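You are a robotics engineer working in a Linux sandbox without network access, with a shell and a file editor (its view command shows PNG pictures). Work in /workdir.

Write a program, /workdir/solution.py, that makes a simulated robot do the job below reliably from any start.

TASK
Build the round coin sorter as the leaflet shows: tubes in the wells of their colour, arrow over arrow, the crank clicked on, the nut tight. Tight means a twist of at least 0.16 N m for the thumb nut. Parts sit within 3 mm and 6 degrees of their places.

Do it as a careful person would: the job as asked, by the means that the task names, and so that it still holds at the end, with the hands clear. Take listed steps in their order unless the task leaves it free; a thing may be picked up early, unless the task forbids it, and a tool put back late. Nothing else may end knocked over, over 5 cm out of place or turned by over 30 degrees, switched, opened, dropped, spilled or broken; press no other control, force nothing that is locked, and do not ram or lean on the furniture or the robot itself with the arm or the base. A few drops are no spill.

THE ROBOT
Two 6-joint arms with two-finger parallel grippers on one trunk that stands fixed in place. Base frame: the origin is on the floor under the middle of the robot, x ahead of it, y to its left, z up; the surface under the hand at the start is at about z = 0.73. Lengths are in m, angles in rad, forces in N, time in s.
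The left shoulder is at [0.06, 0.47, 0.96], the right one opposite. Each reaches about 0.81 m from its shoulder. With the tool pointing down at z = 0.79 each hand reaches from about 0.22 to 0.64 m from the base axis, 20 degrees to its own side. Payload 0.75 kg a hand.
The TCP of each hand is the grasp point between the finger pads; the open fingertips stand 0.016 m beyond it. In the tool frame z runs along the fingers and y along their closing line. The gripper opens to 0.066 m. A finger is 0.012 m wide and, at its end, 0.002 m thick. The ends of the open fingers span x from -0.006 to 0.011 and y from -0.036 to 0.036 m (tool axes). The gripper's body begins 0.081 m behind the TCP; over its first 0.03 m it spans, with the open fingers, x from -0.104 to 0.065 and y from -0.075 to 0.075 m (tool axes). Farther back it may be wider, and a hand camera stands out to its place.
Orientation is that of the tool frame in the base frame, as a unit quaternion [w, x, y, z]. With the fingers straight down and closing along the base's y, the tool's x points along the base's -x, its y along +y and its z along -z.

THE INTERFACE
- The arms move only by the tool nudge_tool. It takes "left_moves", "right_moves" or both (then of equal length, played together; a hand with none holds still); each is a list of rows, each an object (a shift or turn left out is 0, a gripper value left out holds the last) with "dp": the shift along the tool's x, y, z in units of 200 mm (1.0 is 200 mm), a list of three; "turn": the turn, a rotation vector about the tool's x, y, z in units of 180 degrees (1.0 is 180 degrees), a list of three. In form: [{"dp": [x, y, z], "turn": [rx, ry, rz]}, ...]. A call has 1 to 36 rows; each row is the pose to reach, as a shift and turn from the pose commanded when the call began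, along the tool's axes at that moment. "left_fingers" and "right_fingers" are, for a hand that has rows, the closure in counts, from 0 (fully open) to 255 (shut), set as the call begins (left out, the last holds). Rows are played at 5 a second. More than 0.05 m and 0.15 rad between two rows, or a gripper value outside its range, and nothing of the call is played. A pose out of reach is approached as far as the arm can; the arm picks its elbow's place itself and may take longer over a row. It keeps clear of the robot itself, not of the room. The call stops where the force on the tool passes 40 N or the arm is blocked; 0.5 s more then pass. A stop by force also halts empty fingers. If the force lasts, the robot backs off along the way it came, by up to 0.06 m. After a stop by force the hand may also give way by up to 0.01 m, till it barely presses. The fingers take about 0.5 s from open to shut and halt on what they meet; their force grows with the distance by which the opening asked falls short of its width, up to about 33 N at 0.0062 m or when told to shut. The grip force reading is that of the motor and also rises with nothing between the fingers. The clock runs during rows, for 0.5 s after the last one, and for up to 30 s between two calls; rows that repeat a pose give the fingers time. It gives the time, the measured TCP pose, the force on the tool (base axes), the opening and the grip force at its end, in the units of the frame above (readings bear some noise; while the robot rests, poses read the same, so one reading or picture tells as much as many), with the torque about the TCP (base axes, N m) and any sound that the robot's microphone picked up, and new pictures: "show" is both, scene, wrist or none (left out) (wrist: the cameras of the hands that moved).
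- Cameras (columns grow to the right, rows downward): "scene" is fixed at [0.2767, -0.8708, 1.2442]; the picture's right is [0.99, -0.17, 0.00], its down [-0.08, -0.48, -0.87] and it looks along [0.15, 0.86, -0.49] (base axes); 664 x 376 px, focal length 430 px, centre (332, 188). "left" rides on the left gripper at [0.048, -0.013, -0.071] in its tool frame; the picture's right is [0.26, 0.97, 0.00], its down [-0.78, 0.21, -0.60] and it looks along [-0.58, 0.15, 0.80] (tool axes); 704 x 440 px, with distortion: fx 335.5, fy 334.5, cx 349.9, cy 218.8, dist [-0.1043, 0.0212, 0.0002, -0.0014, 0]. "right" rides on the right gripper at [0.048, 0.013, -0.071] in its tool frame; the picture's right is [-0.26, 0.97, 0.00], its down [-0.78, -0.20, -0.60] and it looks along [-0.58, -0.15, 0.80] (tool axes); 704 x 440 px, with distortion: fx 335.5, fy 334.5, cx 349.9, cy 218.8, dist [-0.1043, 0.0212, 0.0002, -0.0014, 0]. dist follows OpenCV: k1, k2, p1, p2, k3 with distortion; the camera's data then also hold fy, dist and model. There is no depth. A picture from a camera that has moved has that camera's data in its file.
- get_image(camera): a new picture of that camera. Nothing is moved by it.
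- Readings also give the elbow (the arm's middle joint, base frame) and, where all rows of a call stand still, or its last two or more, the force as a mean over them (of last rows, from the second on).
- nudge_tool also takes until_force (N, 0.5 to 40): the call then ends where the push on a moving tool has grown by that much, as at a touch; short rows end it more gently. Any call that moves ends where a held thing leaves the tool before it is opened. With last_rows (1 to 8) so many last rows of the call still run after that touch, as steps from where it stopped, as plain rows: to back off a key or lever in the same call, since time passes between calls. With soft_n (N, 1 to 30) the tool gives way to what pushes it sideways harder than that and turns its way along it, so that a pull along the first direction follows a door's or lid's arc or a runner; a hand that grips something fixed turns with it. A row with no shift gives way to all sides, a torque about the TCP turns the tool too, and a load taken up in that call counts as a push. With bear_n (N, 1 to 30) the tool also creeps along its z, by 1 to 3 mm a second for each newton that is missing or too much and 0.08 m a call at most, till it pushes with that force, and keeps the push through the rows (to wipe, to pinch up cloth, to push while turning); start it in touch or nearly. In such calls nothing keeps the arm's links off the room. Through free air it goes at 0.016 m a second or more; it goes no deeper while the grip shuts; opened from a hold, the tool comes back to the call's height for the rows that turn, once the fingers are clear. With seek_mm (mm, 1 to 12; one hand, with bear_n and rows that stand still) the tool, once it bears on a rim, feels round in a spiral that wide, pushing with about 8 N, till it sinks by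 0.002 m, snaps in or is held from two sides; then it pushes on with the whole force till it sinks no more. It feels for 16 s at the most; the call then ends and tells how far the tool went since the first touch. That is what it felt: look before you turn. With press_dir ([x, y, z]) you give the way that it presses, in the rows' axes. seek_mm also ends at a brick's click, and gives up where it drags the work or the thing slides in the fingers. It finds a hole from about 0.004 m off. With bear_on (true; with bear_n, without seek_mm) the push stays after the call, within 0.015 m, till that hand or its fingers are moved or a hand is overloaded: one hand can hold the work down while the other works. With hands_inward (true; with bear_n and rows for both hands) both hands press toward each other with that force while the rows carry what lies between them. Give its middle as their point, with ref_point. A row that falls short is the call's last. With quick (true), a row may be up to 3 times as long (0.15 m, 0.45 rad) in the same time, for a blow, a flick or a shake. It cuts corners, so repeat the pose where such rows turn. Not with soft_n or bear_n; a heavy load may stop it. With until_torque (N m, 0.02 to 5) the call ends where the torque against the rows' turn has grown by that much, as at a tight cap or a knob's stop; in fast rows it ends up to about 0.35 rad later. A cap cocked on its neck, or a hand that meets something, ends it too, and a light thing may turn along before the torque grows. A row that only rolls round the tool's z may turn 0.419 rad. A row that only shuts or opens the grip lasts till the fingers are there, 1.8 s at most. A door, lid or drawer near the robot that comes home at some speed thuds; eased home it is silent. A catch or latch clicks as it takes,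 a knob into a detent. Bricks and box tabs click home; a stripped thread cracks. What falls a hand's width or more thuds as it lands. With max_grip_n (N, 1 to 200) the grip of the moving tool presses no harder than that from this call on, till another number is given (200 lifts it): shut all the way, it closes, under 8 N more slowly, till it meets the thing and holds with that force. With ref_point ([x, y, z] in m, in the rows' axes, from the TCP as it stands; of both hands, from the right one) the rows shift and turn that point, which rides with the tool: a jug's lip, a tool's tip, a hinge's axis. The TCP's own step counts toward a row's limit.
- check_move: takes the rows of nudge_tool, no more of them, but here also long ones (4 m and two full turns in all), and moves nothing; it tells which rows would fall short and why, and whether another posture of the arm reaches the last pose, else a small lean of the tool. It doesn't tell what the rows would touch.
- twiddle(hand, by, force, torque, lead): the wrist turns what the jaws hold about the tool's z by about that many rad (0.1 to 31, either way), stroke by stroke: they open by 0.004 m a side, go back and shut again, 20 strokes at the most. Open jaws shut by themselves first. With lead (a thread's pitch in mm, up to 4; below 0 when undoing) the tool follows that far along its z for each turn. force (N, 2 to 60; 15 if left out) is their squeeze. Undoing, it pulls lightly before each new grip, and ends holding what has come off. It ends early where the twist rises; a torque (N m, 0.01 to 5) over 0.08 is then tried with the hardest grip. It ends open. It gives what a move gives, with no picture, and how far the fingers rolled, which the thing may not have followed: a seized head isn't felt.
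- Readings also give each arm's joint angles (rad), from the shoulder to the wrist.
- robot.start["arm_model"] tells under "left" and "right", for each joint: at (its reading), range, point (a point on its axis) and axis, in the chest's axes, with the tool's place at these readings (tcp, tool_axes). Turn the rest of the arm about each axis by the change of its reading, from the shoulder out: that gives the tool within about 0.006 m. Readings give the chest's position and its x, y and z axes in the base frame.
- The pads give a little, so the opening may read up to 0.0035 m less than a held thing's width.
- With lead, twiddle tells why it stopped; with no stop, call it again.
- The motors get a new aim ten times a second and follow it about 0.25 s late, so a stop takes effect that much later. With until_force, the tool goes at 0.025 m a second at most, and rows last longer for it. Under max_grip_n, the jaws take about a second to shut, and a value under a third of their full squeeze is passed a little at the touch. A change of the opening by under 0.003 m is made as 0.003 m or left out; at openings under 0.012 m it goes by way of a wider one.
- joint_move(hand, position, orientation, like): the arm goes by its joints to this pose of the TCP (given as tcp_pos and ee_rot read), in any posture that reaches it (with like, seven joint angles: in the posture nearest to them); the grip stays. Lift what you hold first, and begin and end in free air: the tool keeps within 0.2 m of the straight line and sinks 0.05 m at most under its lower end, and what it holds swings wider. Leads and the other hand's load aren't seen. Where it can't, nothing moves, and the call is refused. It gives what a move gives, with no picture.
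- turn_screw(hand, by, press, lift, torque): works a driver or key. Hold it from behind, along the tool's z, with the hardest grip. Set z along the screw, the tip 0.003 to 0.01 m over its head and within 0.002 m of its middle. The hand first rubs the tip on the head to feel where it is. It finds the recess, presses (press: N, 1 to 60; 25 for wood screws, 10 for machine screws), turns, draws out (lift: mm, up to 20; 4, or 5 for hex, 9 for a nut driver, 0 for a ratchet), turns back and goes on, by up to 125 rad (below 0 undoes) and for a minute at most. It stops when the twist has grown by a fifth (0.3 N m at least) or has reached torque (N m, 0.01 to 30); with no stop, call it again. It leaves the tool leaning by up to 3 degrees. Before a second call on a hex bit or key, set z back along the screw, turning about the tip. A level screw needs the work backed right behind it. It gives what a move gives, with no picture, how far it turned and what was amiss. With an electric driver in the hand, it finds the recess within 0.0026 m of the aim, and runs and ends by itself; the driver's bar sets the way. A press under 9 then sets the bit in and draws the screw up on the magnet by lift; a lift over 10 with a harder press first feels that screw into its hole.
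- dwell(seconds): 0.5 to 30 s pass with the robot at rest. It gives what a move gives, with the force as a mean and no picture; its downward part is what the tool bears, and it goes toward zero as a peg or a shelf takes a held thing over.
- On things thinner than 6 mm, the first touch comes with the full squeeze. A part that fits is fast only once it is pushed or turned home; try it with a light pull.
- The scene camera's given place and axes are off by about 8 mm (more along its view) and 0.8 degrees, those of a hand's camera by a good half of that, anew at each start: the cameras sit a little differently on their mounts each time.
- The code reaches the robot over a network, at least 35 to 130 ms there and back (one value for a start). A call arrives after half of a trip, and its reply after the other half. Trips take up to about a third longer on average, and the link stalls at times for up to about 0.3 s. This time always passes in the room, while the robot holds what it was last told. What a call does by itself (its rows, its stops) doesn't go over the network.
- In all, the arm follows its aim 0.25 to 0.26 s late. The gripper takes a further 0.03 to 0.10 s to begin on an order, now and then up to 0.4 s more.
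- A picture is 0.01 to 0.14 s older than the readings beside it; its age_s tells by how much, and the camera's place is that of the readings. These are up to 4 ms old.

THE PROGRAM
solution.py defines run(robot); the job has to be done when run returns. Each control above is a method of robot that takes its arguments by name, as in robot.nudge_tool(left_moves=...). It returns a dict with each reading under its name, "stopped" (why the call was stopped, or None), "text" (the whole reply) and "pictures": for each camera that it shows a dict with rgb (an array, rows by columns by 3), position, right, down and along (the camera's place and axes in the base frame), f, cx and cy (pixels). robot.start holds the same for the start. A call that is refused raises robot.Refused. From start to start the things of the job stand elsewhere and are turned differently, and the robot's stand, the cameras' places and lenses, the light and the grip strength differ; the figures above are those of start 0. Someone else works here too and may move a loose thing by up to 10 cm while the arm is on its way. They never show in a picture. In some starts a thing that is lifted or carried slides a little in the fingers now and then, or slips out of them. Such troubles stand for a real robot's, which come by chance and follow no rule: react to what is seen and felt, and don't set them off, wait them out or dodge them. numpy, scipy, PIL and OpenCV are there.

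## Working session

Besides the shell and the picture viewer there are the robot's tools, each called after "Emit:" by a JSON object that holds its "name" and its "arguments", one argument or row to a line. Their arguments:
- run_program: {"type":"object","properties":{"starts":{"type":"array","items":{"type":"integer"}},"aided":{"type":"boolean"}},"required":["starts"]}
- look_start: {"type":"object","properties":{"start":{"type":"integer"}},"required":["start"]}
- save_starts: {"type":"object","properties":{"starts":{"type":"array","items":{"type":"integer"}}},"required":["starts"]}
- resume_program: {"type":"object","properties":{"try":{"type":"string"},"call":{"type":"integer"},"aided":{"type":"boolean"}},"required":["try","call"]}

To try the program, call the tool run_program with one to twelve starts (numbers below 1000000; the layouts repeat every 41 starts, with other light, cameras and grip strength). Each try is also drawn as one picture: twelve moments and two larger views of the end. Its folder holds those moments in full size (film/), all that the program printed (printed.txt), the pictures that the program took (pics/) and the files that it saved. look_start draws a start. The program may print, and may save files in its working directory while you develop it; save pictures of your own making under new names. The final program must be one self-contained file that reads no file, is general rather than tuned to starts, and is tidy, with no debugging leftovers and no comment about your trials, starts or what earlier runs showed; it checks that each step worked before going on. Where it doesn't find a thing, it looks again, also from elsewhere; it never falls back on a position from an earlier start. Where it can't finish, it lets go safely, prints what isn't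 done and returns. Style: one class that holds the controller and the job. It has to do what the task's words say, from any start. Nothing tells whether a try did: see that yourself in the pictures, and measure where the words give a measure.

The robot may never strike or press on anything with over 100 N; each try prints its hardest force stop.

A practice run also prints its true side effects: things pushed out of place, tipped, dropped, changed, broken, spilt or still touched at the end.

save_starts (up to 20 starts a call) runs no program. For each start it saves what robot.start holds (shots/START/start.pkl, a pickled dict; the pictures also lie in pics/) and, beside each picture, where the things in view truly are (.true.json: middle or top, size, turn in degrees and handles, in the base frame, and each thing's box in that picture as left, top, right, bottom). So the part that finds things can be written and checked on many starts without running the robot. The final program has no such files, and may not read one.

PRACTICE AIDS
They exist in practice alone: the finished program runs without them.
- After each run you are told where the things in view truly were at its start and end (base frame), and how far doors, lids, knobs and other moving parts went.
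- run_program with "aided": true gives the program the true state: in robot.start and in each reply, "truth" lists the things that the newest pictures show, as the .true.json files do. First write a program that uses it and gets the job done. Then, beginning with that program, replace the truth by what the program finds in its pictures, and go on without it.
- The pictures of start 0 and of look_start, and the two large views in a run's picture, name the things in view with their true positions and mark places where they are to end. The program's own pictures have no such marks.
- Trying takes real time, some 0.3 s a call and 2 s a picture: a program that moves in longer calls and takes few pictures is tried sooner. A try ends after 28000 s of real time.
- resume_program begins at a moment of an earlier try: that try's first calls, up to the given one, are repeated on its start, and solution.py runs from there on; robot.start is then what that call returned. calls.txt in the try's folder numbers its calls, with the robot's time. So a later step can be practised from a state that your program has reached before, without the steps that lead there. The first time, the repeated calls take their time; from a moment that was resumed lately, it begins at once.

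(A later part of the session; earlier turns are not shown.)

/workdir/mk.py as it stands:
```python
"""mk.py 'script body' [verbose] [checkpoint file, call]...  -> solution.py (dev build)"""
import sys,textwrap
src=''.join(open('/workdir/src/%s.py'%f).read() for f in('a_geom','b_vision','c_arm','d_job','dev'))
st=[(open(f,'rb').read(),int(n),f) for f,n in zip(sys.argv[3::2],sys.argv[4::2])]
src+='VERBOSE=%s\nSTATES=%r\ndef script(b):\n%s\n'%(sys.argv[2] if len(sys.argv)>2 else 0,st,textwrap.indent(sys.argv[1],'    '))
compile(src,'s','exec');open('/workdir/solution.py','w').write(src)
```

Emit:
{"name": "run_program", "arguments": {
  "starts": [61,64,70,32,33,34,35,36,37,38,39,40]
}}

```text
start 61: the program ran to its end; ended at 1056 s after 589 calls; force stops 0; side effects: none; picture: runs/058_start61/film.png
truly, at the start (base frame, m): round coin sorter base middle [0.448, 0.104, 0.741], turned -88.0 degrees; five pence tube middle [0.4, 0.478, 0.771], turned -90.0 degrees; one penny tube middle [0.32, 0.544, 0.771], turned -90.0 degrees; twenty pence tube middle [0.4, 0.346, 0.771], turned -90.0 degrees; one pound tube middle [0.32, 0.412, 0.771], turned -90.0 degrees; ten pence tube middle [0.4, 0.544, 0.771], turned -90.0 degrees; two pence tube middle [0.32, 0.478, 0.771], turned -90.0 degrees; fifty pence tube middle [0.32, 0.346, 0.771], turned -90.0 degrees; two pound tube middle [0.4, 0.412, 0.771], turned -90.0 degrees; pillar middle [0.505, 0.4, 0.78], turned -90.0 degrees; pillar middle [0.57, 0.4, 0.78], turned -90.0 degrees; pillar middle [0.505, 0.34, 0.78], turned -90.0 degrees; pillar middle [0.57, 0.34, 0.78], turned -90.0 degrees; gauge plate middle [0.529, -0.115, 0.766], turned -90.0 degrees; hopper ring middle [0.355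, -0.217, 0.746], turned -90.0 degrees; coin wheel middle [0.54, 0.507, 0.747], turned -90.0 degrees
truly, at the end (base frame, m): round coin sorter base middle [0.37, 0.09, 0.741], turned -90.0 degrees; five pence tube middle [0.324, 0.07, 0.773], turned -90.0 degrees; one pound tube middle [0.42, 0.07, 0.773], turned -90.0 degrees; ten pence tube middle [0.42, 0.109, 0.773], turned -92.0 degrees; two pence tube middle [0.393, 0.137, 0.773], turned -92.0 degrees; fifty pence tube middle [0.353, 0.138, 0.773], turned -92.0 degrees; two pound tube middle [0.325, 0.109, 0.773], turned -102.0 degrees; pillar middle [0.434, 0.028, 0.784], turned -77.0 degrees; pillar middle [0.31, 0.027, 0.784], turned -82.0 degrees; pillar middle [0.435, 0.152, 0.784], turned -81.0 degrees; pillar middle [0.31, 0.152, 0.784], turned -104.0 degrees; gauge plate middle [0.363, 0.09, 0.848], turned -90.0 degrees; hopper ring middle [0.372, 0.09, 0.832], turned -90.0 degrees; coin wheel middle [0.372, 0.09, 0.833], turned -82.0 degrees; collar middle [0.372, 0.089, 0.859], turned -81.0 degrees; crank middle [0.375, 0.064, 0.859], turned -83.0 degrees
The coin sorter is built, and its nut is tight at 0.33 N m.

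start 64: the program ran to its end; ended at 1011 s after 561 calls; force stops 0; side effects: none; picture: runs/058_start64/film.png
truly, at the start (base frame, m): round coin sorter base middle [0.396, -0.09, 0.741], turned -105.0 degrees; five pence tube middle [0.35, 0.278, 0.771], turned -90.0 degrees; one penny tube middle [0.27, 0.344, 0.771], turned -90.0 degrees; twenty pence tube middle [0.35, 0.146, 0.771], turned -90.0 degrees; one pound tube middle [0.27, 0.212, 0.771], turned -90.0 degrees; ten pence tube middle [0.35, 0.344, 0.771], turned -90.0 degrees; two pence tube middle [0.27, 0.278, 0.771], turned -90.0 degrees; fifty pence tube middle [0.27, 0.146, 0.771], turned -90.0 degrees; two pound tube middle [0.35, 0.212, 0.771], turned -90.0 degrees; pillar middle [0.455, 0.2, 0.78], turned -90.0 degrees; pillar middle [0.52, 0.2, 0.78], turned -90.0 degrees; pillar middle [0.455, 0.14, 0.78], turned -90.0 degrees; pillar middle [0.52, 0.14, 0.78], turned -90.0 degrees; gauge plate middle [0.461, -0.336, 0.766], turned -88.0 degrees; hopper ring middle [0.292, -0.444, 0.746], turned -88.0 degrees; coin wheel middle [0.49, 0.307, 0.747], turned -90.0 degrees
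truly, at the end (base frame, m): round coin sorter base middle [0.315, -0.004, 0.741], turned -98.0 degrees; five pence tube middle [0.266, -0.017, 0.773], turned -101.0 degrees; one penny tube middle [0.291, -0.05, 0.773], turned -97.0 degrees; twenty pence tube middle [0.33, -0.055, 0.773], turned -99.0 degrees; one pound tube middle [0.362, -0.03, 0.773], turned -99.0 degrees; ten pence tube middle [0.367, 0.01, 0.773], turned -96.0 degrees; two pence tube middle [0.343, 0.041, 0.773], turned -96.0 degrees; fifty pence tube middle [0.303, 0.047, 0.773], turned -98.0 degrees; two pound tube middle [0.272, 0.021, 0.773], turned -99.0 degrees; pillar middle [0.37, -0.074, 0.784], turned -107.0 degrees; pillar middle [0.248, -0.057, 0.784], turned -88.0 degrees; pillar middle [0.387, 0.049, 0.784], turned -68.0 degrees; pillar middle [0.263, 0.066, 0.784], turned -86.0 degrees; gauge plate middle [0.309, -0.003, 0.848], turned -97.0 degrees; hopper ring middle [0.317, -0.004, 0.832], turned -97.0 degrees; coin wheel middle [0.317, -0.005, 0.833], turned -95.0 degrees
The coin sorter is built, and its nut is tight at 0.25 N m.

start 70: the program ran to its end; ended at 972 s after 577 calls; force stops 0; side effects: none; picture: runs/058_start70/film.png
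truly, at the start (base frame, m): round coin sorter base middle [0.448, -0.076, 0.741], turned -79.0 degrees; five pence tube middle [0.4, 0.278, 0.771], turned -90.0 degrees; one penny tube middle [0.32, 0.344, 0.771], turned -90.0 degrees; twenty pence tube middle [0.4, 0.146, 0.771], turned -90.0 degrees; one pound tube middle [0.32, 0.212, 0.771], turned -90.0 degrees; ten pence tube middle [0.4, 0.344, 0.771], turned -90.0 degrees; two pence tube middle [0.32, 0.278, 0.771], turned -90.0 degrees; fifty pence tube middle [0.32, 0.146, 0.771], turned -90.0 degrees; two pound tube middle [0.4, 0.212, 0.771], turned -90.0 degrees; pillar middle [0.505, 0.2, 0.78], turned -90.0 degrees; pillar middle [0.57, 0.2, 0.78], turned -90.0 degrees; pillar middle [0.505, 0.14, 0.78], turned -90.0 degrees; pillar middle [0.57, 0.14, 0.78], turned -90.0 degrees; gauge plate middle [0.521, -0.315, 0.766], turned -92.0 degrees; hopper ring middle [0.343, -0.41, 0.746], turned -92.0 degrees; coin wheel middle [0.54, 0.307, 0.747], turned -90.0 degrees
truly, at the end (base frame, m): round coin sorter base middle [0.359, -0.004, 0.741], turned -94.0 degrees; five pence tube middle [0.311, -0.021, 0.773], turned -94.0 degrees; one penny tube middle [0.338, -0.051, 0.773], turned -92.0 degrees; twenty pence tube middle [0.378, -0.053, 0.773], turned -94.0 degrees; one pound tube middle [0.407, -0.027, 0.773], turned -99.0 degrees; ten pence tube middle [0.41, 0.013, 0.773], turned -94.0 degrees; two pence tube middle [0.384, 0.042, 0.773], turned -94.0 degrees; fifty pence tube middle [0.344, 0.046, 0.773], turned -94.0 degrees; two pound tube middle [0.314, 0.019, 0.773], turned -92.0 degrees; pillar middle [0.419, -0.07, 0.784], turned -83.0 degrees; pillar middle [0.295, -0.062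, 0.784], turned -104.0 degrees; pillar middle [0.427, 0.054, 0.784], turned -106.0 degrees; pillar middle [0.303, 0.062, 0.784], turned -79.0 degrees; gauge plate middle [0.353, -0.004, 0.848], turned -94.0 degrees; hopper ring middle [0.361, -0.005, 0.832], turned -94.0 degrees; coin wheel middle [0.361, -0.004, 0.833], turned -95.0 degrees
The coin sorter is built, and its nut is tight at 0.32 N m.

start 32: the program ran to its end; ended at 1026 s after 574 calls; force stops 0; side effects: none; picture: runs/058_start32/film.png
truly, at the start (base frame, m): round coin sorter base middle [0.458, 0.019, 0.741], turned -101.0 degrees; five pence tube middle [0.4, 0.378, 0.771], turned -90.0 degrees; one penny tube middle [0.32, 0.444, 0.771], turned -90.0 degrees; twenty pence tube middle [0.4, 0.246, 0.771], turned -90.0 degrees; one pound tube middle [0.32, 0.312, 0.771], turned -90.0 degrees; ten pence tube middle [0.4, 0.444, 0.771], turned -90.0 degrees; two pence tube middle [0.32, 0.378, 0.771], turned -90.0 degrees; fifty pence tube middle [0.32, 0.246, 0.771], turned -90.0 degrees; two pound tube middle [0.4, 0.312, 0.771], turned -90.0 degrees; pillar middle [0.505, 0.3, 0.78], turned -90.0 degrees; pillar middle [0.57, 0.3, 0.78], turned -90.0 degrees; pillar middle [0.505, 0.24, 0.78], turned -90.0 degrees; pillar middle [0.57, 0.24, 0.78], turned -90.0 degrees; gauge plate middle [0.514, -0.241, 0.766], turned -90.0 degrees; hopper ring middle [0.341, -0.344, 0.746], turned -90.0 degrees; coin wheel middle [0.54, 0.407, 0.747], turned -90.0 degrees
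truly, at the end (base frame, m): round coin sorter base middle [0.352, 0.021, 0.741], turned -90.0 degrees; five pence tube middle [0.306, 0.001, 0.773], turned -90.0 degrees; one penny tube middle [0.335, -0.028, 0.773], turned -91.0 degrees; twenty pence tube middle [0.374, -0.027, 0.773], turned -105.0 degrees; one pound tube middle [0.402, 0.002, 0.773], turned -88.0 degrees; ten pence tube middle [0.402, 0.041, 0.773], turned -91.0 degrees; two pence tube middle [0.374, 0.069, 0.773], turned -91.0 degrees; fifty pence tube middle [0.333, 0.068, 0.773], turned -90.0 degrees; two pound tube middle [0.306, 0.041, 0.773], turned -88.0 degrees; pillar middle [0.418, -0.041, 0.784], turned -106.0 degrees; pillar middle [0.293, -0.042, 0.784], turned -102.0 degrees; pillar middle [0.416, 0.084, 0.784], turned -101.0 degrees; pillar middle [0.291, 0.082, 0.784], turned -79.0 degrees; gauge plate middle [0.347, 0.021, 0.848], turned -90.0 degrees; hopper ring middle [0.355, 0.021, 0.832], turned -90.0 degrees; coin wheel middle [0.354, 0.02, 0.833], turned -77.0 degrees
The coin sorter is built, and its nut is tight at 0.28 N m.

start 33: the program ran to its end; ended at 1031 s after 589 calls; force stops 0; side effects: none; picture: runs/058_start33/film.png
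truly, at the start (base frame, m): round coin sorter base middle [0.46, -0.073, 0.741], turned -98.0 degrees; five pence tube middle [0.4, 0.278, 0.771], turned -90.0 degrees; one penny tube middle [0.32, 0.344, 0.771], turned -90.0 degrees; twenty pence tube middle [0.4, 0.146, 0.771], turned -90.0 degrees; one pound tube middle [0.32, 0.212, 0.771], turned -90.0 degrees; ten pence tube middle [0.4, 0.344, 0.771], turned -90.0 degrees; two pence tube middle [0.32, 0.278, 0.771], turned -90.0 degrees; fifty pence tube middle [0.32, 0.146, 0.771], turned -90.0 degrees; two pound tube middle [0.4, 0.212, 0.771], turned -90.0 degrees; pillar middle [0.505, 0.2, 0.78], turned -90.0 degrees; pillar middle [0.57, 0.2, 0.78], turned -90.0 degrees; pillar middle [0.505, 0.14, 0.78], turned -90.0 degrees; pillar middle [0.57, 0.14, 0.78], turned -90.0 degrees; gauge plate middle [0.521, -0.291, 0.766], turned -88.0 degrees; hopper ring middle [0.351, -0.398, 0.746], turned -88.0 degrees; coin wheel middle [0.54, 0.307, 0.747], turned -90.0 degrees
truly, at the end (base frame, m): round coin sorter base middle [0.368, -0.007, 0.741], turned -98.0 degrees; five pence tube middle [0.321, -0.021, 0.773], turned -96.0 degrees; one penny tube middle [0.345, -0.053, 0.773], turned -97.0 degrees; twenty pence tube middle [0.384, -0.057, 0.773], turned -98.0 degrees; one pound tube middle [0.416, -0.034, 0.773], turned -100.0 degrees; ten pence tube middle [0.421, 0.006, 0.773], turned -99.0 degrees; two pence tube middle [0.398, 0.038, 0.773], turned -97.0 degrees; fifty pence tube middle [0.357, 0.044, 0.773], turned -98.0 degrees; two pound tube middle [0.326, 0.019, 0.773], turned -97.0 degrees; pillar middle [0.301, -0.061, 0.784], turned -87.0 degrees; pillar middle [0.441, 0.046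, 0.784], turned -106.0 degrees; pillar middle [0.318, 0.063, 0.784], turned -84.0 degrees; gauge plate middle [0.363, -0.006, 0.848], turned -98.0 degrees; hopper ring middle [0.371, -0.007, 0.832], turned -98.0 degrees; coin wheel middle [0.372, -0.007, 0.833], turned -95.0 degrees; collar middle [0.372, -0.007, 0.859], turned -34.0 degrees
The coin sorter is built, and its nut is tight at 0.38 N m.

start 34: the program ran to its end; ended at 822 s after 494 calls; force stops 0; side effects: none; picture: runs/058_start34/film.png
truly, at the start (base frame, m): round coin sorter base middle [0.39, -0.079, 0.741], turned -87.0 degrees; five pence tube middle [0.35, 0.278, 0.771], turned -90.0 degrees; one penny tube middle [0.27, 0.344, 0.771], turned -90.0 degrees; twenty pence tube middle [0.35, 0.146, 0.771], turned -90.0 degrees; one pound tube middle [0.27, 0.212, 0.771], turned -90.0 degrees; ten pence tube middle [0.35, 0.344, 0.771], turned -90.0 degrees; two pence tube middle [0.27, 0.278, 0.771], turned -90.0 degrees; fifty pence tube middle [0.27, 0.146, 0.771], turned -90.0 degrees; two pound tube middle [0.35, 0.212, 0.771], turned -90.0 degrees; pillar middle [0.455, 0.2, 0.78], turned -90.0 degrees; pillar middle [0.52, 0.2, 0.78], turned -90.0 degrees; pillar middle [0.455, 0.14, 0.78], turned -90.0 degrees; pillar middle [0.52, 0.14, 0.78], turned -90.0 degrees; gauge plate middle [0.465, -0.282, 0.766], turned -89.0 degrees; hopper ring middle [0.293, -0.386, 0.746], turned -89.0 degrees; coin wheel middle [0.49, 0.307, 0.747], turned -90.0 degrees
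truly, at the end (base frame, m): round coin sorter base middle [0.309, -0.001, 0.741], turned -94.0 degrees; five pence tube middle [0.262, -0.018, 0.773], turned -95.0 degrees; one penny tube middle [0.288, -0.048, 0.773], turned -96.0 degrees; twenty pence tube middle [0.328, -0.051, 0.773], turned -95.0 degrees; one pound tube middle [0.358, -0.026, 0.773], turned -96.0 degrees; ten pence tube middle [0.361, 0.015, 0.773], turned -92.0 degrees; two pence tube middle [0.336, 0.045, 0.773], turned -94.0 degrees; fifty pence tube middle [0.295, 0.048, 0.773], turned -106.0 degrees; two pound tube middle [0.265, 0.022, 0.773], turned -95.0 degrees; pillar middle [0.369, -0.069, 0.784], turned -99.0 degrees; pillar middle [0.245, -0.059, 0.784], turned -93.0 degrees; pillar middle [0.378, 0.056, 0.784], turned -96.0 degrees; pillar middle [0.254, 0.065, 0.784], turned -94.0 degrees; gauge plate middle [0.465, -0.282, 0.766], turned -89.0 degrees; hopper ring middle [0.293, -0.386, 0.746], turned -89.0 degrees; coin wheel middle [0.49, 0.307, 0.747], turned -90.0 degrees
Not done: the fourth pillar could not be put in. Parts not in place: fourth pillar, gauge plate, hopper ring, coin wheel, crank, collar, thumb nut.

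start 35: the program ran to its end; ended at 1042 s after 590 calls; force stops 0; side effects: none; picture: runs/058_start35/film.png
truly, at the start (base frame, m): round coin sorter base middle [0.452, 0.056, 0.741], turned -103.0 degrees; five pence tube middle [0.4, 0.428, 0.771], turned -90.0 degrees; one penny tube middle [0.32, 0.494, 0.771], turned -90.0 degrees; twenty pence tube middle [0.4, 0.296, 0.771], turned -90.0 degrees; one pound tube middle [0.32, 0.362, 0.771], turned -90.0 degrees; ten pence tube middle [0.4, 0.494, 0.771], turned -90.0 degrees; two pence tube middle [0.32, 0.428, 0.771], turned -90.0 degrees; fifty pence tube middle [0.32, 0.296, 0.771], turned -90.0 degrees; two pound tube middle [0.4, 0.362, 0.771], turned -90.0 degrees; pillar middle [0.505, 0.35, 0.78], turned -90.0 degrees; pillar middle [0.57, 0.35, 0.78], turned -90.0 degrees; pillar middle [0.505, 0.29, 0.78], turned -90.0 degrees; pillar middle [0.57, 0.29, 0.78], turned -90.0 degrees; gauge plate middle [0.529, -0.165, 0.766], turned -90.0 degrees; hopper ring middle [0.355, -0.267, 0.746], turned -90.0 degrees; coin wheel middle [0.54, 0.457, 0.747], turned -90.0 degrees
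truly, at the end (base frame, m): round coin sorter base middle [0.372, 0.038, 0.741], turned -93.0 degrees; five pence tube middle [0.325, 0.02, 0.773], turned -79.0 degrees; one penny tube middle [0.352, -0.009, 0.773], turned -93.0 degrees; twenty pence tube middle [0.391, -0.011, 0.773], turned -92.0 degrees; one pound tube middle [0.421, 0.016, 0.773], turned -89.0 degrees; ten pence tube middle [0.424, 0.056, 0.773], turned -93.0 degrees; two pence tube middle [0.396, 0.085, 0.773], turned -93.0 degrees; fifty pence tube middle [0.356, 0.087, 0.773], turned -96.0 degrees; two pound tube middle [0.328, 0.06, 0.773], turned -91.0 degrees; pillar middle [0.433, -0.027, 0.784], turned -81.0 degrees; pillar middle [0.309, -0.021, 0.784], turned -106.0 degrees; pillar middle [0.439, 0.098, 0.784], turned -105.0 degrees; pillar middle [0.315, 0.102, 0.784], turned -81.0 degrees; gauge plate middle [0.366, 0.039, 0.848], turned -93.0 degrees; hopper ring middle [0.374, 0.038, 0.832], turned -93.0 degrees; coin wheel middle [0.374, 0.038, 0.833], turned -92.0 degrees
The coin sorter is built, and its nut is tight at 0.25 N m.

start 36: the program ran to its end; ended at 1054 s after 579 calls; force stops 0; side effects: none; picture: runs/058_start36/film.png
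truly, at the start (base frame, m): round coin sorter base middle [0.5, 0.054, 0.741], turned -97.0 degrees; five pence tube middle [0.45, 0.428, 0.771], turned -90.0 degrees; one penny tube middle [0.37, 0.494, 0.771], turned -90.0 degrees; twenty pence tube middle [0.45, 0.296, 0.771], turned -90.0 degrees; one pound tube middle [0.37, 0.362, 0.771], turned -90.0 degrees; ten pence tube middle [0.45, 0.494, 0.771], turned -90.0 degrees; two pence tube middle [0.37, 0.428, 0.771], turned -90.0 degrees; fifty pence tube middle [0.37, 0.296, 0.771], turned -90.0 degrees; two pound tube middle [0.45, 0.362, 0.771], turned -90.0 degrees; pillar middle [0.555, 0.35, 0.78], turned -90.0 degrees; pillar middle [0.62, 0.35, 0.78], turned -90.0 degrees; pillar middle [0.555, 0.29, 0.78], turned -90.0 degrees; pillar middle [0.62, 0.29, 0.78], turned -90.0 degrees; gauge plate middle [0.561, -0.176, 0.766], turned -92.0 degrees; hopper ring middle [0.384, -0.272, 0.746], turned -92.0 degrees; coin wheel middle [0.59, 0.457, 0.747], turned -90.0 degrees
truly, at the end (base frame, m): round coin sorter base middle [0.398, 0.033, 0.741], turned -91.0 degrees; five pence tube middle [0.352, 0.015, 0.773], turned -91.0 degrees; one penny tube middle [0.38, -0.014, 0.773], turned -90.0 degrees; twenty pence tube middle [0.419, -0.015, 0.773], turned -91.0 degrees; one pound tube middle [0.448, 0.013, 0.773], turned -91.0 degrees; ten pence tube middle [0.448, 0.052, 0.773], turned -91.0 degrees; two pence tube middle [0.42, 0.081, 0.773], turned -91.0 degrees; fifty pence tube middle [0.381, 0.082, 0.773], turned -93.0 degrees; two pound tube middle [0.352, 0.053, 0.773], turned -91.0 degrees; pillar middle [0.462, -0.03, 0.784], turned -101.0 degrees; pillar middle [0.337, -0.028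, 0.784], turned -78.0 degrees; pillar middle [0.464, 0.095, 0.784], turned -81.0 degrees; pillar middle [0.339, 0.096, 0.784], turned -79.0 degrees; gauge plate middle [0.392, 0.033, 0.848], turned -91.0 degrees; hopper ring middle [0.4, 0.033, 0.832], turned -91.0 degrees; coin wheel middle [0.4, 0.034, 0.833], turned -89.0 degrees
The coin sorter is built, and its nut is tight at 0.31 N m.

start 37: the program ran to its end; ended at 1047 s after 600 calls; force stops 0; side effects: none; picture: runs/058_start37/film.png
truly, at the start (base frame, m): round coin sorter base middle [0.49, -0.026, 0.741], turned -98.0 degrees; five pence tube middle [0.45, 0.328, 0.771], turned -90.0 degrees; one penny tube middle [0.37, 0.394, 0.771], turned -90.0 degrees; twenty pence tube middle [0.45, 0.196, 0.771], turned -90.0 degrees; one pound tube middle [0.37, 0.262, 0.771], turned -90.0 degrees; ten pence tube middle [0.45, 0.394, 0.771], turned -90.0 degrees; two pence tube middle [0.37, 0.328, 0.771], turned -90.0 degrees; fifty pence tube middle [0.37, 0.196, 0.771], turned -90.0 degrees; two pound tube middle [0.45, 0.262, 0.771], turned -90.0 degrees; pillar middle [0.555, 0.25, 0.78], turned -90.0 degrees; pillar middle [0.62, 0.25, 0.78], turned -90.0 degrees; pillar middle [0.555, 0.19, 0.78], turned -90.0 degrees; pillar middle [0.62, 0.19, 0.78], turned -90.0 degrees; gauge plate middle [0.571, -0.265, 0.766], turned -94.0 degrees; hopper ring middle [0.391, -0.355, 0.746], turned -94.0 degrees; coin wheel middle [0.59, 0.357, 0.747], turned -90.0 degrees
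truly, at the end (base frame, m): round coin sorter base middle [0.402, 0.022, 0.741], turned -92.0 degrees; five pence tube middle [0.356, 0.004, 0.773], turned -90.0 degrees; one penny tube middle [0.383, -0.025, 0.773], turned -94.0 degrees; twenty pence tube middle [0.423, -0.026, 0.773], turned -92.0 degrees; one pound tube middle [0.452, 0.001, 0.773], turned -91.0 degrees; ten pence tube middle [0.453, 0.041, 0.773], turned -92.0 degrees; two pence tube middle [0.426, 0.07, 0.773], turned -93.0 degrees; fifty pence tube middle [0.386, 0.07, 0.773], turned -93.0 degrees; two pound tube middle [0.358, 0.044, 0.773], turned -92.0 degrees; pillar middle [0.465, -0.042, 0.784], turned -80.0 degrees; pillar middle [0.34, -0.038, 0.784], turned -103.0 degrees; pillar middle [0.468, 0.083, 0.784], turned -104.0 degrees; pillar middle [0.345, 0.087, 0.784], turned -102.0 degrees; gauge plate middle [0.397, 0.022, 0.848], turned -92.0 degrees; hopper ring middle [0.405, 0.021, 0.832], turned -92.0 degrees; coin wheel middle [0.405, 0.021, 0.833], turned -93.0 degrees
The coin sorter is built, and its nut is tight at 0.28 N m.

start 38: the program ran to its end; ended at 979 s after 548 calls; force stops 0; side effects: none; picture: runs/058_start38/film.png
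truly, at the start (base frame, m): round coin sorter base middle [0.439, 0.003, 0.741], turned -98.0 degrees; five pence tube middle [0.4, 0.378, 0.771], turned -90.0 degrees; one penny tube middle [0.32, 0.444, 0.771], turned -90.0 degrees; twenty pence tube middle [0.4, 0.246, 0.771], turned -90.0 degrees; one pound tube middle [0.32, 0.312, 0.771], turned -90.0 degrees; ten pence tube middle [0.4, 0.444, 0.771], turned -90.0 degrees; two pence tube middle [0.32, 0.378, 0.771], turned -90.0 degrees; fifty pence tube middle [0.32, 0.246, 0.771], turned -90.0 degrees; two pound tube middle [0.4, 0.312, 0.771], turned -90.0 degrees; pillar middle [0.505, 0.3, 0.78], turned -90.0 degrees; pillar middle [0.57, 0.3, 0.78], turned -90.0 degrees; pillar middle [0.505, 0.24, 0.78], turned -90.0 degrees; pillar middle [0.57, 0.24, 0.78], turned -90.0 degrees; gauge plate middle [0.521, -0.228, 0.766], turned -94.0 degrees; hopper ring middle [0.341, -0.319, 0.746], turned -94.0 degrees; coin wheel middle [0.54, 0.407, 0.747], turned -90.0 degrees
truly, at the end (base frame, m): round coin sorter base middle [0.352, 0.012, 0.741], turned -90.0 degrees; five pence tube middle [0.307, -0.008, 0.773], turned -89.0 degrees; one penny tube middle [0.335, -0.036, 0.773], turned -91.0 degrees; twenty pence tube middle [0.375, -0.036, 0.773], turned -91.0 degrees; one pound tube middle [0.403, -0.007, 0.773], turned -92.0 degrees; ten pence tube middle [0.403, 0.032, 0.773], turned -91.0 degrees; fifty pence tube middle [0.334, 0.061, 0.773], turned -90.0 degrees; two pound tube middle [0.307, 0.031, 0.773], turned -89.0 degrees; pillar middle [0.417, -0.05, 0.784], turned -100.0 degrees; pillar middle [0.293, -0.05, 0.784], turned -101.0 degrees; pillar middle [0.417, 0.074, 0.784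], turned -103.0 degrees; pillar middle [0.292, 0.075, 0.784], turned -100.0 degrees; gauge plate middle [0.347, 0.012, 0.848], turned -90.0 degrees; hopper ring middle [0.355, 0.012, 0.832], turned -90.0 degrees; coin wheel middle [0.355, 0.012, 0.833], turned -83.0 degrees; collar middle [0.355, 0.012, 0.859], turned 2.0 degrees
The coin sorter is built, and its nut is tight at 0.44 N m.

start 39: the program ran to its end; ended at 1000 s after 549 calls; force stops 0; side effects: none; picture: runs/058_start39/film.png
truly, at the start (base frame, m): round coin sorter base middle [0.46, 0.022, 0.741], turned -93.0 degrees; five pence tube middle [0.4, 0.378, 0.771], turned -90.0 degrees; one penny tube middle [0.32, 0.444, 0.771], turned -90.0 degrees; twenty pence tube middle [0.4, 0.246, 0.771], turned -90.0 degrees; one pound tube middle [0.32, 0.312, 0.771], turned -90.0 degrees; ten pence tube middle [0.4, 0.444, 0.771], turned -90.0 degrees; two pence tube middle [0.32, 0.378, 0.771], turned -90.0 degrees; fifty pence tube middle [0.32, 0.246, 0.771], turned -90.0 degrees; two pound tube middle [0.4, 0.312, 0.771], turned -90.0 degrees; pillar middle [0.505, 0.3, 0.78], turned -90.0 degrees; pillar middle [0.57, 0.3, 0.78], turned -90.0 degrees; pillar middle [0.505, 0.24, 0.78], turned -90.0 degrees; pillar middle [0.57, 0.24, 0.78], turned -90.0 degrees; gauge plate middle [0.52, -0.233, 0.766], turned -92.0 degrees; hopper ring middle [0.344, -0.33, 0.746], turned -92.0 degrees; coin wheel middle [0.54, 0.407, 0.747], turned -90.0 degrees
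truly, at the end (base frame, m): round coin sorter base middle [0.354, 0.015, 0.741], turned -88.0 degrees; five pence tube middle [0.31, -0.006, 0.773], turned -87.0 degrees; one penny tube middle [0.338, -0.033, 0.773], turned -89.0 degrees; twenty pence tube middle [0.378, -0.032, 0.773], turned -90.0 degrees; one pound tube middle [0.406, -0.004, 0.773], turned -90.0 degrees; ten pence tube middle [0.404, 0.037, 0.773], turned -89.0 degrees; two pence tube middle [0.375, 0.064, 0.773], turned -89.0 degrees; fifty pence tube middle [0.335, 0.063, 0.773], turned -89.0 degrees; two pound tube middle [0.308, 0.034, 0.773], turned -88.0 degrees; pillar middle [0.421, -0.045, 0.784], turned -99.0 degrees; pillar middle [0.297, -0.049, 0.784], turned -78.0 degrees; pillar middle [0.417, 0.08, 0.784], turned -100.0 degrees; pillar middle [0.293, 0.075, 0.784], turned -100.0 degrees; gauge plate middle [0.349, 0.015, 0.848], turned -88.0 degrees; hopper ring middle [0.357, 0.016, 0.832], turned -88.0 degrees; coin wheel middle [0.357, 0.016, 0.833], turned -88.0 degrees
The coin sorter is built, and its nut is tight at 0.25 N m.

start 40: the program ran to its end; ended at 1009 s after 567 calls; force stops 0; side effects: none; picture: runs/058_start40/film.png
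truly, at the start (base frame, m): round coin sorter base middle [0.447, 0.117, 0.741], turned -77.0 degrees; five pence tube middle [0.4, 0.478, 0.771], turned -90.0 degrees; one penny tube middle [0.32, 0.544, 0.771], turned -90.0 degrees; twenty pence tube middle [0.4, 0.346, 0.771], turned -90.0 degrees; one pound tube middle [0.32, 0.412, 0.771], turned -90.0 degrees; ten pence tube middle [0.4, 0.544, 0.771], turned -90.0 degrees; two pence tube middle [0.32, 0.478, 0.771], turned -90.0 degrees; fifty pence tube middle [0.32, 0.346, 0.771], turned -90.0 degrees; two pound tube middle [0.4, 0.412, 0.771], turned -90.0 degrees; pillar middle [0.505, 0.4, 0.78], turned -90.0 degrees; pillar middle [0.57, 0.4, 0.78], turned -90.0 degrees; pillar middle [0.505, 0.34, 0.78], turned -90.0 degrees; pillar middle [0.57, 0.34, 0.78], turned -90.0 degrees; gauge plate middle [0.52, -0.143, 0.766], turned -92.0 degrees; hopper ring middle [0.342, -0.238, 0.746], turned -92.0 degrees; coin wheel middle [0.54, 0.507, 0.747], turned -90.0 degrees
truly, at the end (base frame, m): round coin sorter base middle [0.353, 0.063, 0.741], turned -91.0 degrees; five pence tube middle [0.306, 0.045, 0.773], turned -91.0 degrees; one penny tube middle [0.334, 0.015, 0.773], turned -92.0 degrees; one pound tube middle [0.402, 0.043, 0.773], turned -90.0 degrees; ten pence tube middle [0.403, 0.083, 0.773], turned -91.0 degrees; two pence tube middle [0.376, 0.111, 0.773], turned -92.0 degrees; fifty pence tube middle [0.336, 0.112, 0.773], turned -92.0 degrees; two pound tube middle [0.307, 0.084, 0.773], turned -91.0 degrees; pillar middle [0.416, 0.0, 0.784], turned -77.0 degrees; pillar middle [0.292, 0.002, 0.784], turned -101.0 degrees; pillar middle [0.418, 0.125, 0.784], turned -94.0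 degrees; pillar middle [0.294, 0.127, 0.784], turned -103.0 degrees; gauge plate middle [0.346, 0.064, 0.848], turned -91.0 degrees; hopper ring middle [0.355, 0.064, 0.832], turned -91.0 degrees; coin wheel middle [0.354, 0.063, 0.833], turned -96.0 degrees; collar middle [0.354, 0.063, 0.859], turned -89.0 degrees
The coin sorter is built, and its nut is tight at 0.30 N m.
```

```bash
cd /workdir; ls runs/058_start34/pics | grep png | tail -42 | tr '\n' ' ' && python3 - <<'E'
from PIL import Image, ImageDraw
import glob,os
fs=sorted(glob.glob('runs/058_start34/pics/*.png'),key=lambda f:int(os.path.basename(f).split('_')[0]))
fs=fs[-36:]
W,H=704,440
for k in range(2):
  m=Image.new('RGB',(W*3,H*4))
  for i,f in enumerate(fs[k*12:k*12+12]):
    im=Image.open(f).convert('RGB'); ImageDraw.Draw(im).text((5,5),os.path.basename(f),fill=(255,0,0))
    m.paste(im,((i%3)*W,(i//3)*H))
  m.save(f'v/m34_{k}.png')
E
```

```text
340_left.png 344_left.png 346_left.png 357_left.png 364_left.png 368_left.png 370_left.png 380_left.png 387_left.png 391_left.png 393_left.png 396_left.png 398_left.png 404_left.png 412_left.png 416_left.png 418_left.png 421_left.png 423_left.png 430_left.png 437_left.png 441_left.png 443_left.png 446_left.png 448_left.png 458_left.png 472_left.png 477_left.png 479_left.png 481_left.png 483_left.png 493_left.png 504_left.png 508_left.png 510_left.png 512_left.png 514_left.png 522_left.png 533_left.png 537_left.png 539_left.png 541_left.png 
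```

View /workdir/v/m34_0.png

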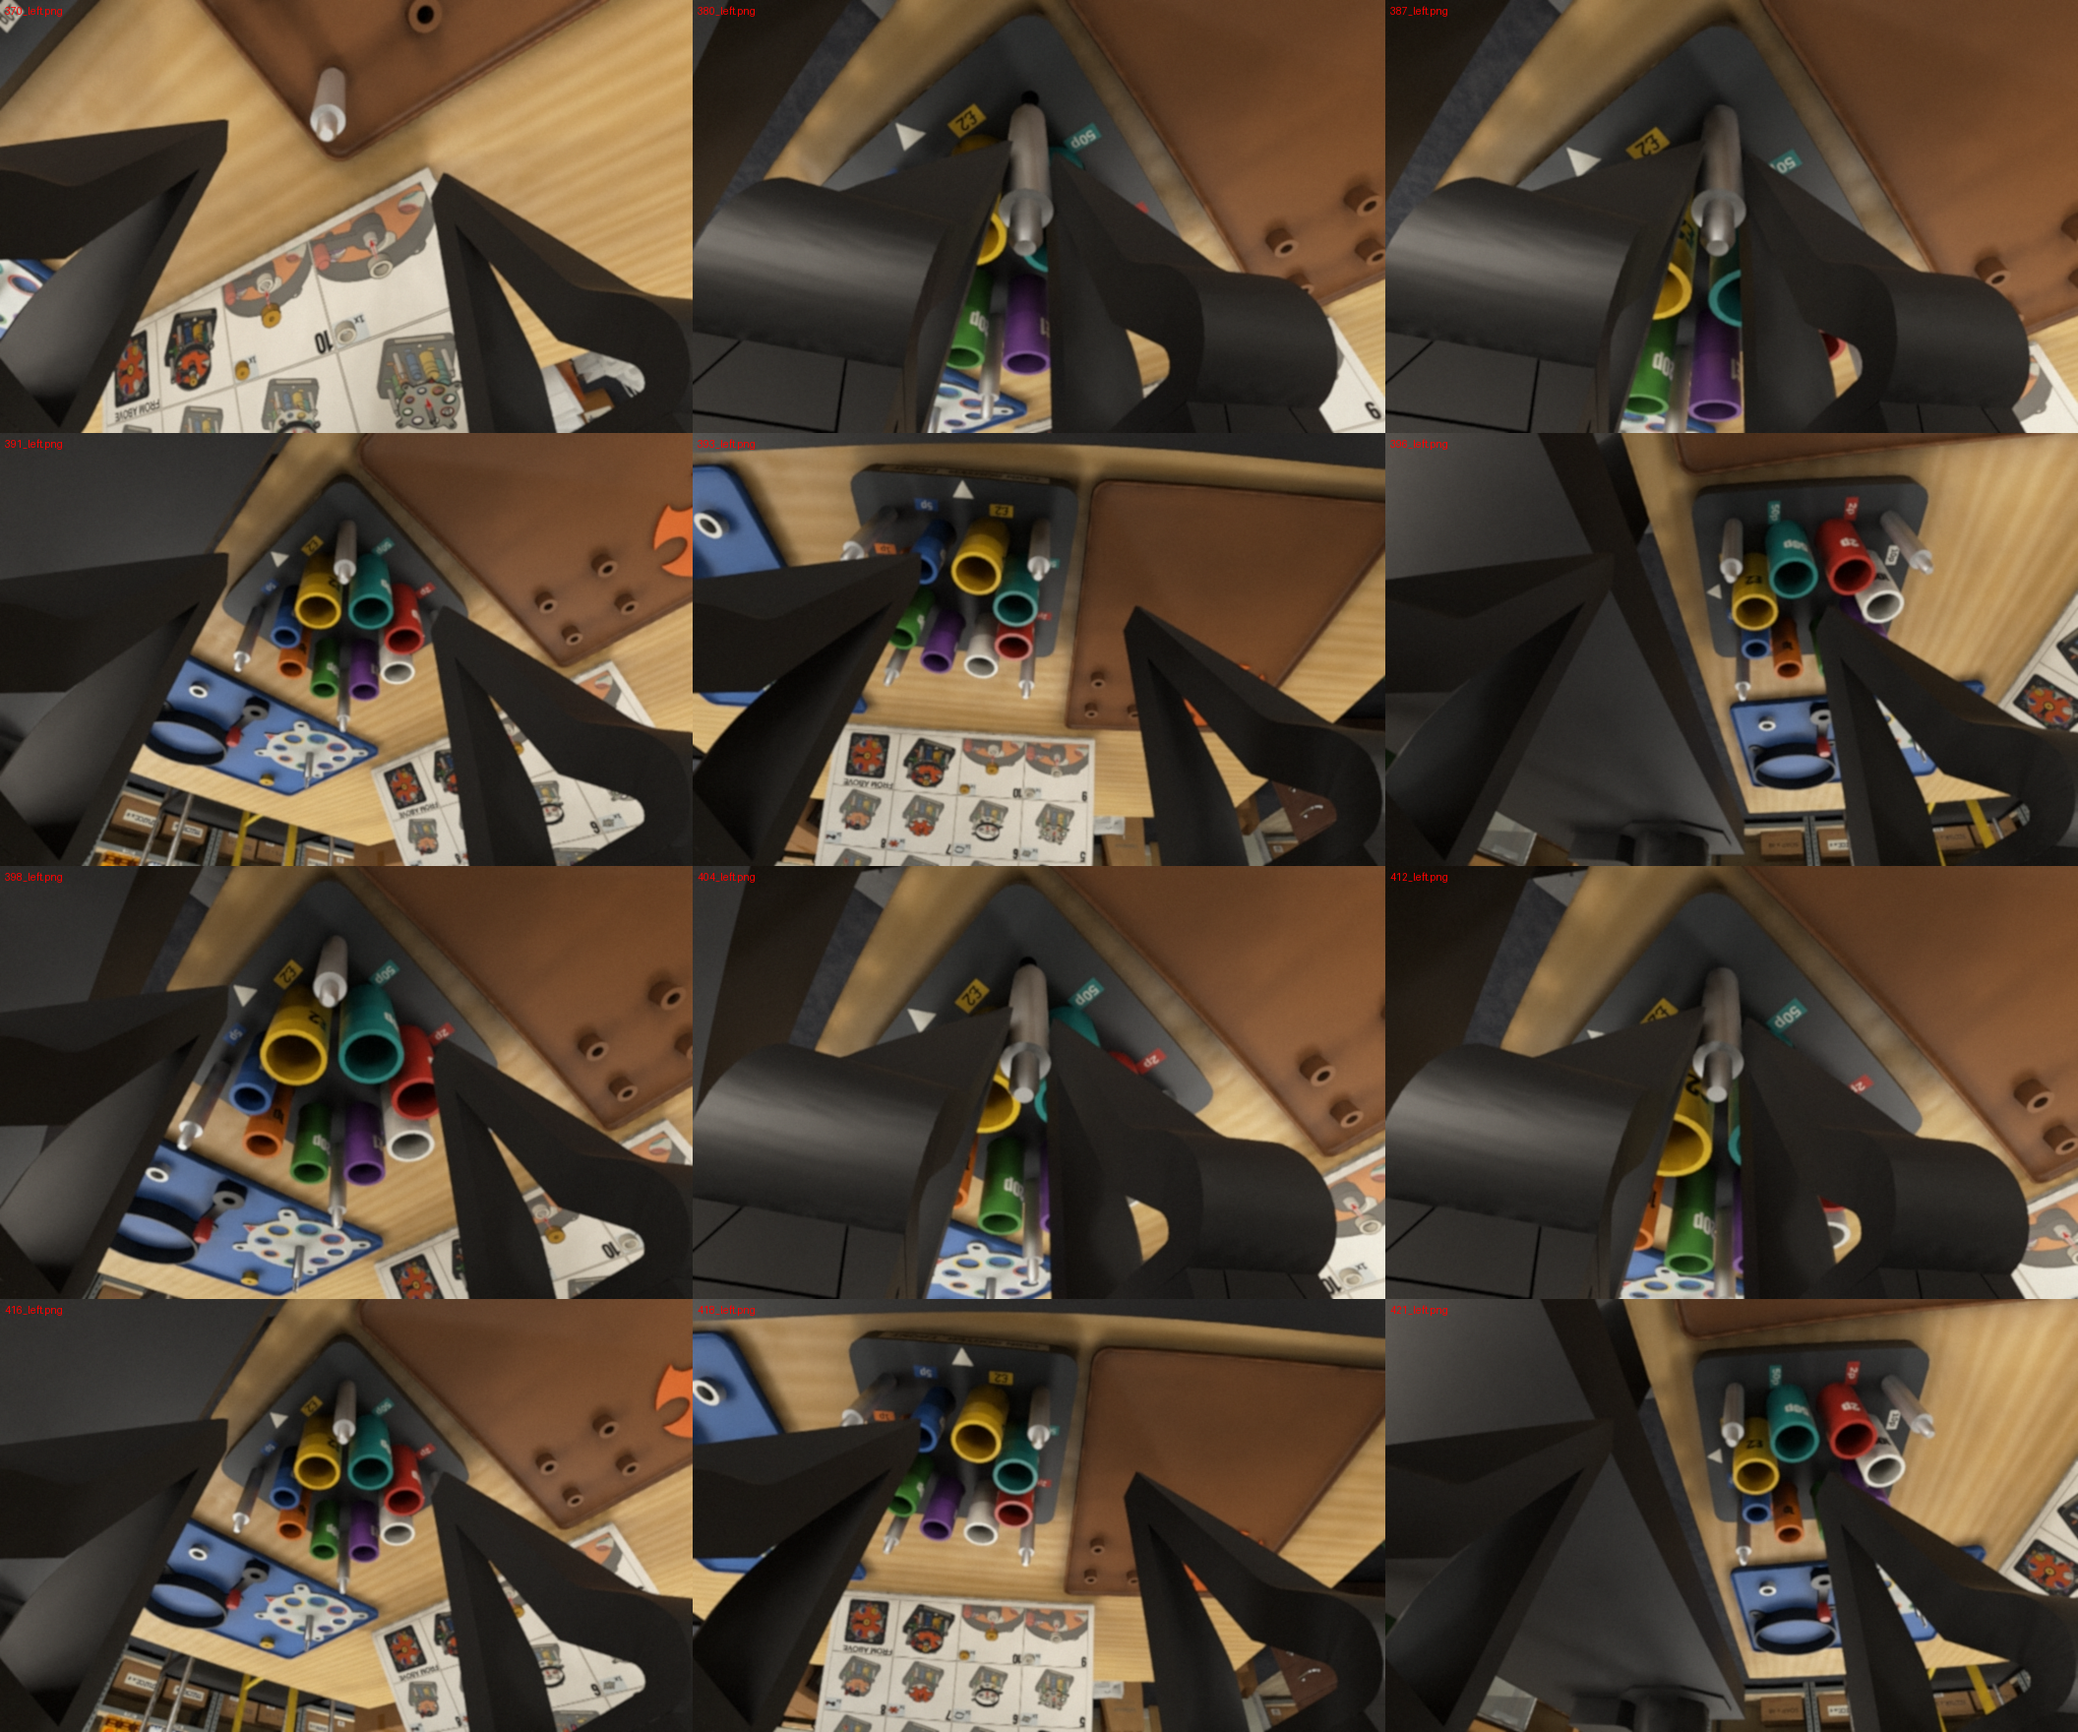

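```bash
cd /workdir && python3 mk.py "
b.prepare()
for name in PARTS[:11]: b.mount(name)
b.check('fourth pillar'); b.fit_part('fourth pillar')" 1 && tail -3 solution.py
```

```text
    b.prepare()
    for name in PARTS[:11]: b.mount(name)
    b.check('fourth pillar'); b.fit_part('fourth pillar')
```

Emit:
{"name": "run_program", "arguments": {
  "starts": [34]
}}

```text
start 34: the program ran to its end; ended at 657 s after 381 calls; force stops 0; side effects: none; picture: runs/059_start34/film.png
truly, at the start (base frame, m): round coin sorter base middle [0.39, -0.079, 0.741], turned -87.0 degrees; five pence tube middle [0.35, 0.278, 0.771], turned -90.0 degrees; one penny tube middle [0.27, 0.344, 0.771], turned -90.0 degrees; twenty pence tube middle [0.35, 0.146, 0.771], turned -90.0 degrees; one pound tube middle [0.27, 0.212, 0.771], turned -90.0 degrees; ten pence tube middle [0.35, 0.344, 0.771], turned -90.0 degrees; two pence tube middle [0.27, 0.278, 0.771], turned -90.0 degrees; fifty pence tube middle [0.27, 0.146, 0.771], turned -90.0 degrees; two pound tube middle [0.35, 0.212, 0.771], turned -90.0 degrees; pillar middle [0.455, 0.2, 0.78], turned -90.0 degrees; pillar middle [0.52, 0.2, 0.78], turned -90.0 degrees; pillar middle [0.455, 0.14, 0.78], turned -90.0 degrees; pillar middle [0.52, 0.14, 0.78], turned -90.0 degrees; gauge plate middle [0.465, -0.282, 0.766], turned -89.0 degrees; hopper ring middle [0.293, -0.386, 0.746], turned -89.0 degrees; coin wheel middle [0.49, 0.307, 0.747], turned -90.0 degrees
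truly, at the end (base frame, m): round coin sorter base middle [0.313, -0.003, 0.741], turned -93.0 degrees; five pence tube middle [0.266, -0.021, 0.773], turned -95.0 degrees; one penny tube middle [0.293, -0.05, 0.773], turned -95.0 degrees; twenty pence tube middle [0.333, -0.052, 0.773], turned -92.0 degrees; one pound tube middle [0.362, -0.026, 0.773], turned -94.0 degrees; ten pence tube middle [0.365, 0.013, 0.773], turned -91.0 degrees; two pence tube middle [0.339, 0.043, 0.773], turned -92.0 degrees; fifty pence tube middle [0.298, 0.046, 0.773], turned -93.0 degrees; two pound tube middle [0.268, 0.019, 0.773], turned -94.0 degrees; pillar middle [0.374, -0.069, 0.784], turned -92.0 degrees; pillar middle [0.25, -0.062, 0.784], turned -89.0 degrees; pillar middle [0.381, 0.055, 0.784], turned -95.0 degrees; pillar middle [0.257, 0.062, 0.784], turned -92.0 degrees; gauge plate middle [0.465, -0.282, 0.766], turned -89.0 degrees; hopper ring middle [0.293, -0.386, 0.746], turned -89.0 degrees; coin wheel middle [0.49, 0.307, 0.747], turned -90.0 degrees
real 882 s built 12
```

```bash
cd /workdir && cp final_058.py solution.py; grep -E "cal |INSPECT" runs/059_start34/log.txt; sed -n '/checkpoint fourth pillar/,$p' runs/059_start34/log.txt
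```

```text
[13 26] cal right misfit 1.5 {0} [ 0.   0.  -0.2  1.9 -1.2 -1. ] [ 1.8 -0.3  4.2] [ 0.4  0.2 -0. ] [ 3.1  3.4 -0.9  8.2] [-0.   0.  -1.1] gains [ 96.  99. 106.] [393.7 -73.6 752. ] y3.0 l0.0
[24 53] cal left misfit 2.6 {0} [-0.2 -0.5  0.   0.4 -0.7 -0. ] [ 1.3  2.7 -5.7] [-0.  -0.2 -0. ] [-13.3   4.3  -0.2  15.2] [-0.   0.8 -1.5] gains [ 96.  98. 106.] [395.4 -75.9 752. ] y2.8 l0.0
[77 162] cal right misfit 2.6 {0, 10} [-0.2 -0.  -0.1  1.9 -1.3 -0.9] [ 1.8 -0.2  5.1] [ 0.4  0.2 -0. ] [4.5 1.1 1.6 6.2] [ 0.  -0.8 -0.4] gains [ 96.  99. 104.] [318.3  -1.4 752. ] y-3.2 l0.0
[90 199] cal left misfit 4.2 {0, 10} [-0.3 -0.4  0.2  0.5 -0.8  0.1] [ 1.1  2.7 -3.6] [-0.1 -0.2 -0. ] [-6.8 10.3  2.4 -4.7] [-0.   0.7 -0.4] gains [ 96.  98. 106.] [319.   -1.8 752. ] y-3.3 l0.0
[117 244] INSPECT purple tube True [-0.1 -1.  -0.9] [0.2 0.3 0. ] real 360
[139 281] INSPECT green tube True [-0.1  0.2  0.1] [ 0.5  0.2 -0. ] real 423
[160 319] INSPECT orange tube True [-0.4  0.6  0.2] [ 0.6  0.4 -0. ] real 480
[184 359] INSPECT blue tube True [-0.1 -1.  -0.1] [-0.1 -0.2  0. ] real 523
[214 404] INSPECT yellow tube True [-0.9  0.   1.4] [0.3 0.2 0. ] real 566
[244 448] INSPECT teal tube True [-0.8  0.3  0.7] [ 0.   0.3 -0. ] real 604
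[268 487] INSPECT red tube True [0.1 0.2 0.7] [0.2 0.1 0. ] real 645
[289 524] INSPECT white tube True [-0.4 -0.3  1.1] [ 0.2  0.3 -0. ] real 685
[314 558] INSPECT first pillar True [-0.4  0.6  0.2] [0.3 0.1 0. ] real 729
[334 586] INSPECT second pillar True [-0.4  0.1  0.1] [ 0.  -0.2  0. ] real 773
[356 617] INSPECT third pillar True [-0.6 -0.4  0.8] [-0.3  0.1  0. ] real 821
[381 657] INSPECT fourth pillar False [0.2 2.9 8.1] [-1.2  0.1  0. ] real 882
[356 617] == checkpoint fourth pillar
[356 617]   plan fourth pillar left yaw -50 tilt 0 stretch 0.571 0.457
[358 621]   plan fourth pillar left yaw -50 tilt 0 stretch 0.571 0.457
[359 623]    settle 0 [1.  0.9 1.1] [-0.1 -0.1 -0.3]
[361 625]    lower (0.015,) [-0.1  0.3 -0.1] [-0.1  0.3  0.2] off [  2.6 -10.3   5.8   4.3  -8.6   1. ] [-0.9, 1.7, 4.2] 0.0256
[361 625]    settle 0 [-0.1  0.3 -0.1] [-0.1  0.3  0.2]
[362 627]   grasp fourth pillar True 12.4 14.0
[365 633]   grip n83 s0.84 d[-0.7  0.6  0.8] r[ 0.1 -0.3 -0. ]
[365 633]   sorter n328 s0.71 d[ 0.2 -0.1  0.9] r[-0. -0.  0.] 
[365 633]    settle 0 [ 2.5  0.4 -0.6] [-0.3 -0.   0.1]
[368 637]    lower (0.004,) [-0.3  0.4  0.8] [-0.4  0.  -0. ] off [ 1.9  1.6 -6.   2.8 -2.7  0.4] [0.2, -2.0, 3.9] 0.0124
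[368 637]    settle 0 [-0.3  0.4  0.8] [-0.4  0.  -0. ]
[372 641]    lower (0.005,) [ 0.5 -0.3  1. ] [-0.8 -0.  -0. ] off [ 4.   4.7 -7.9  0.3 -2.2 -2.6] [1.1, -2.5, 9.4] 0.0124
[373 641]   grip n80 s0.85 d[-0.3  0.   0.3] r[-0.  -0.1 -0. ]
[373 641]   sorter n278 s0.79 d[ 0.  -0.1 -0.1] r[-0.3 -0.3  0. ] 
[377 647]   sorter n1151 s0.84 d[-0.1 -0.1 -0.1] r[ 0.  -0.1  0. ] 
[379 651]   sorter n1010 s0.82 d[ 0.2 -0.1 -0.2] r[ 0.  -0.1  0. ] 
[381 657]   sorter n953 s0.86 d[0.2 0.1 0.1] r[ 0.1 -0.  -0.1] 
[381 657] INSPECT fourth pillar False [0.2 2.9 8.1] [-1.2  0.1  0. ] real 882
[381 657] == checkpoint end
```

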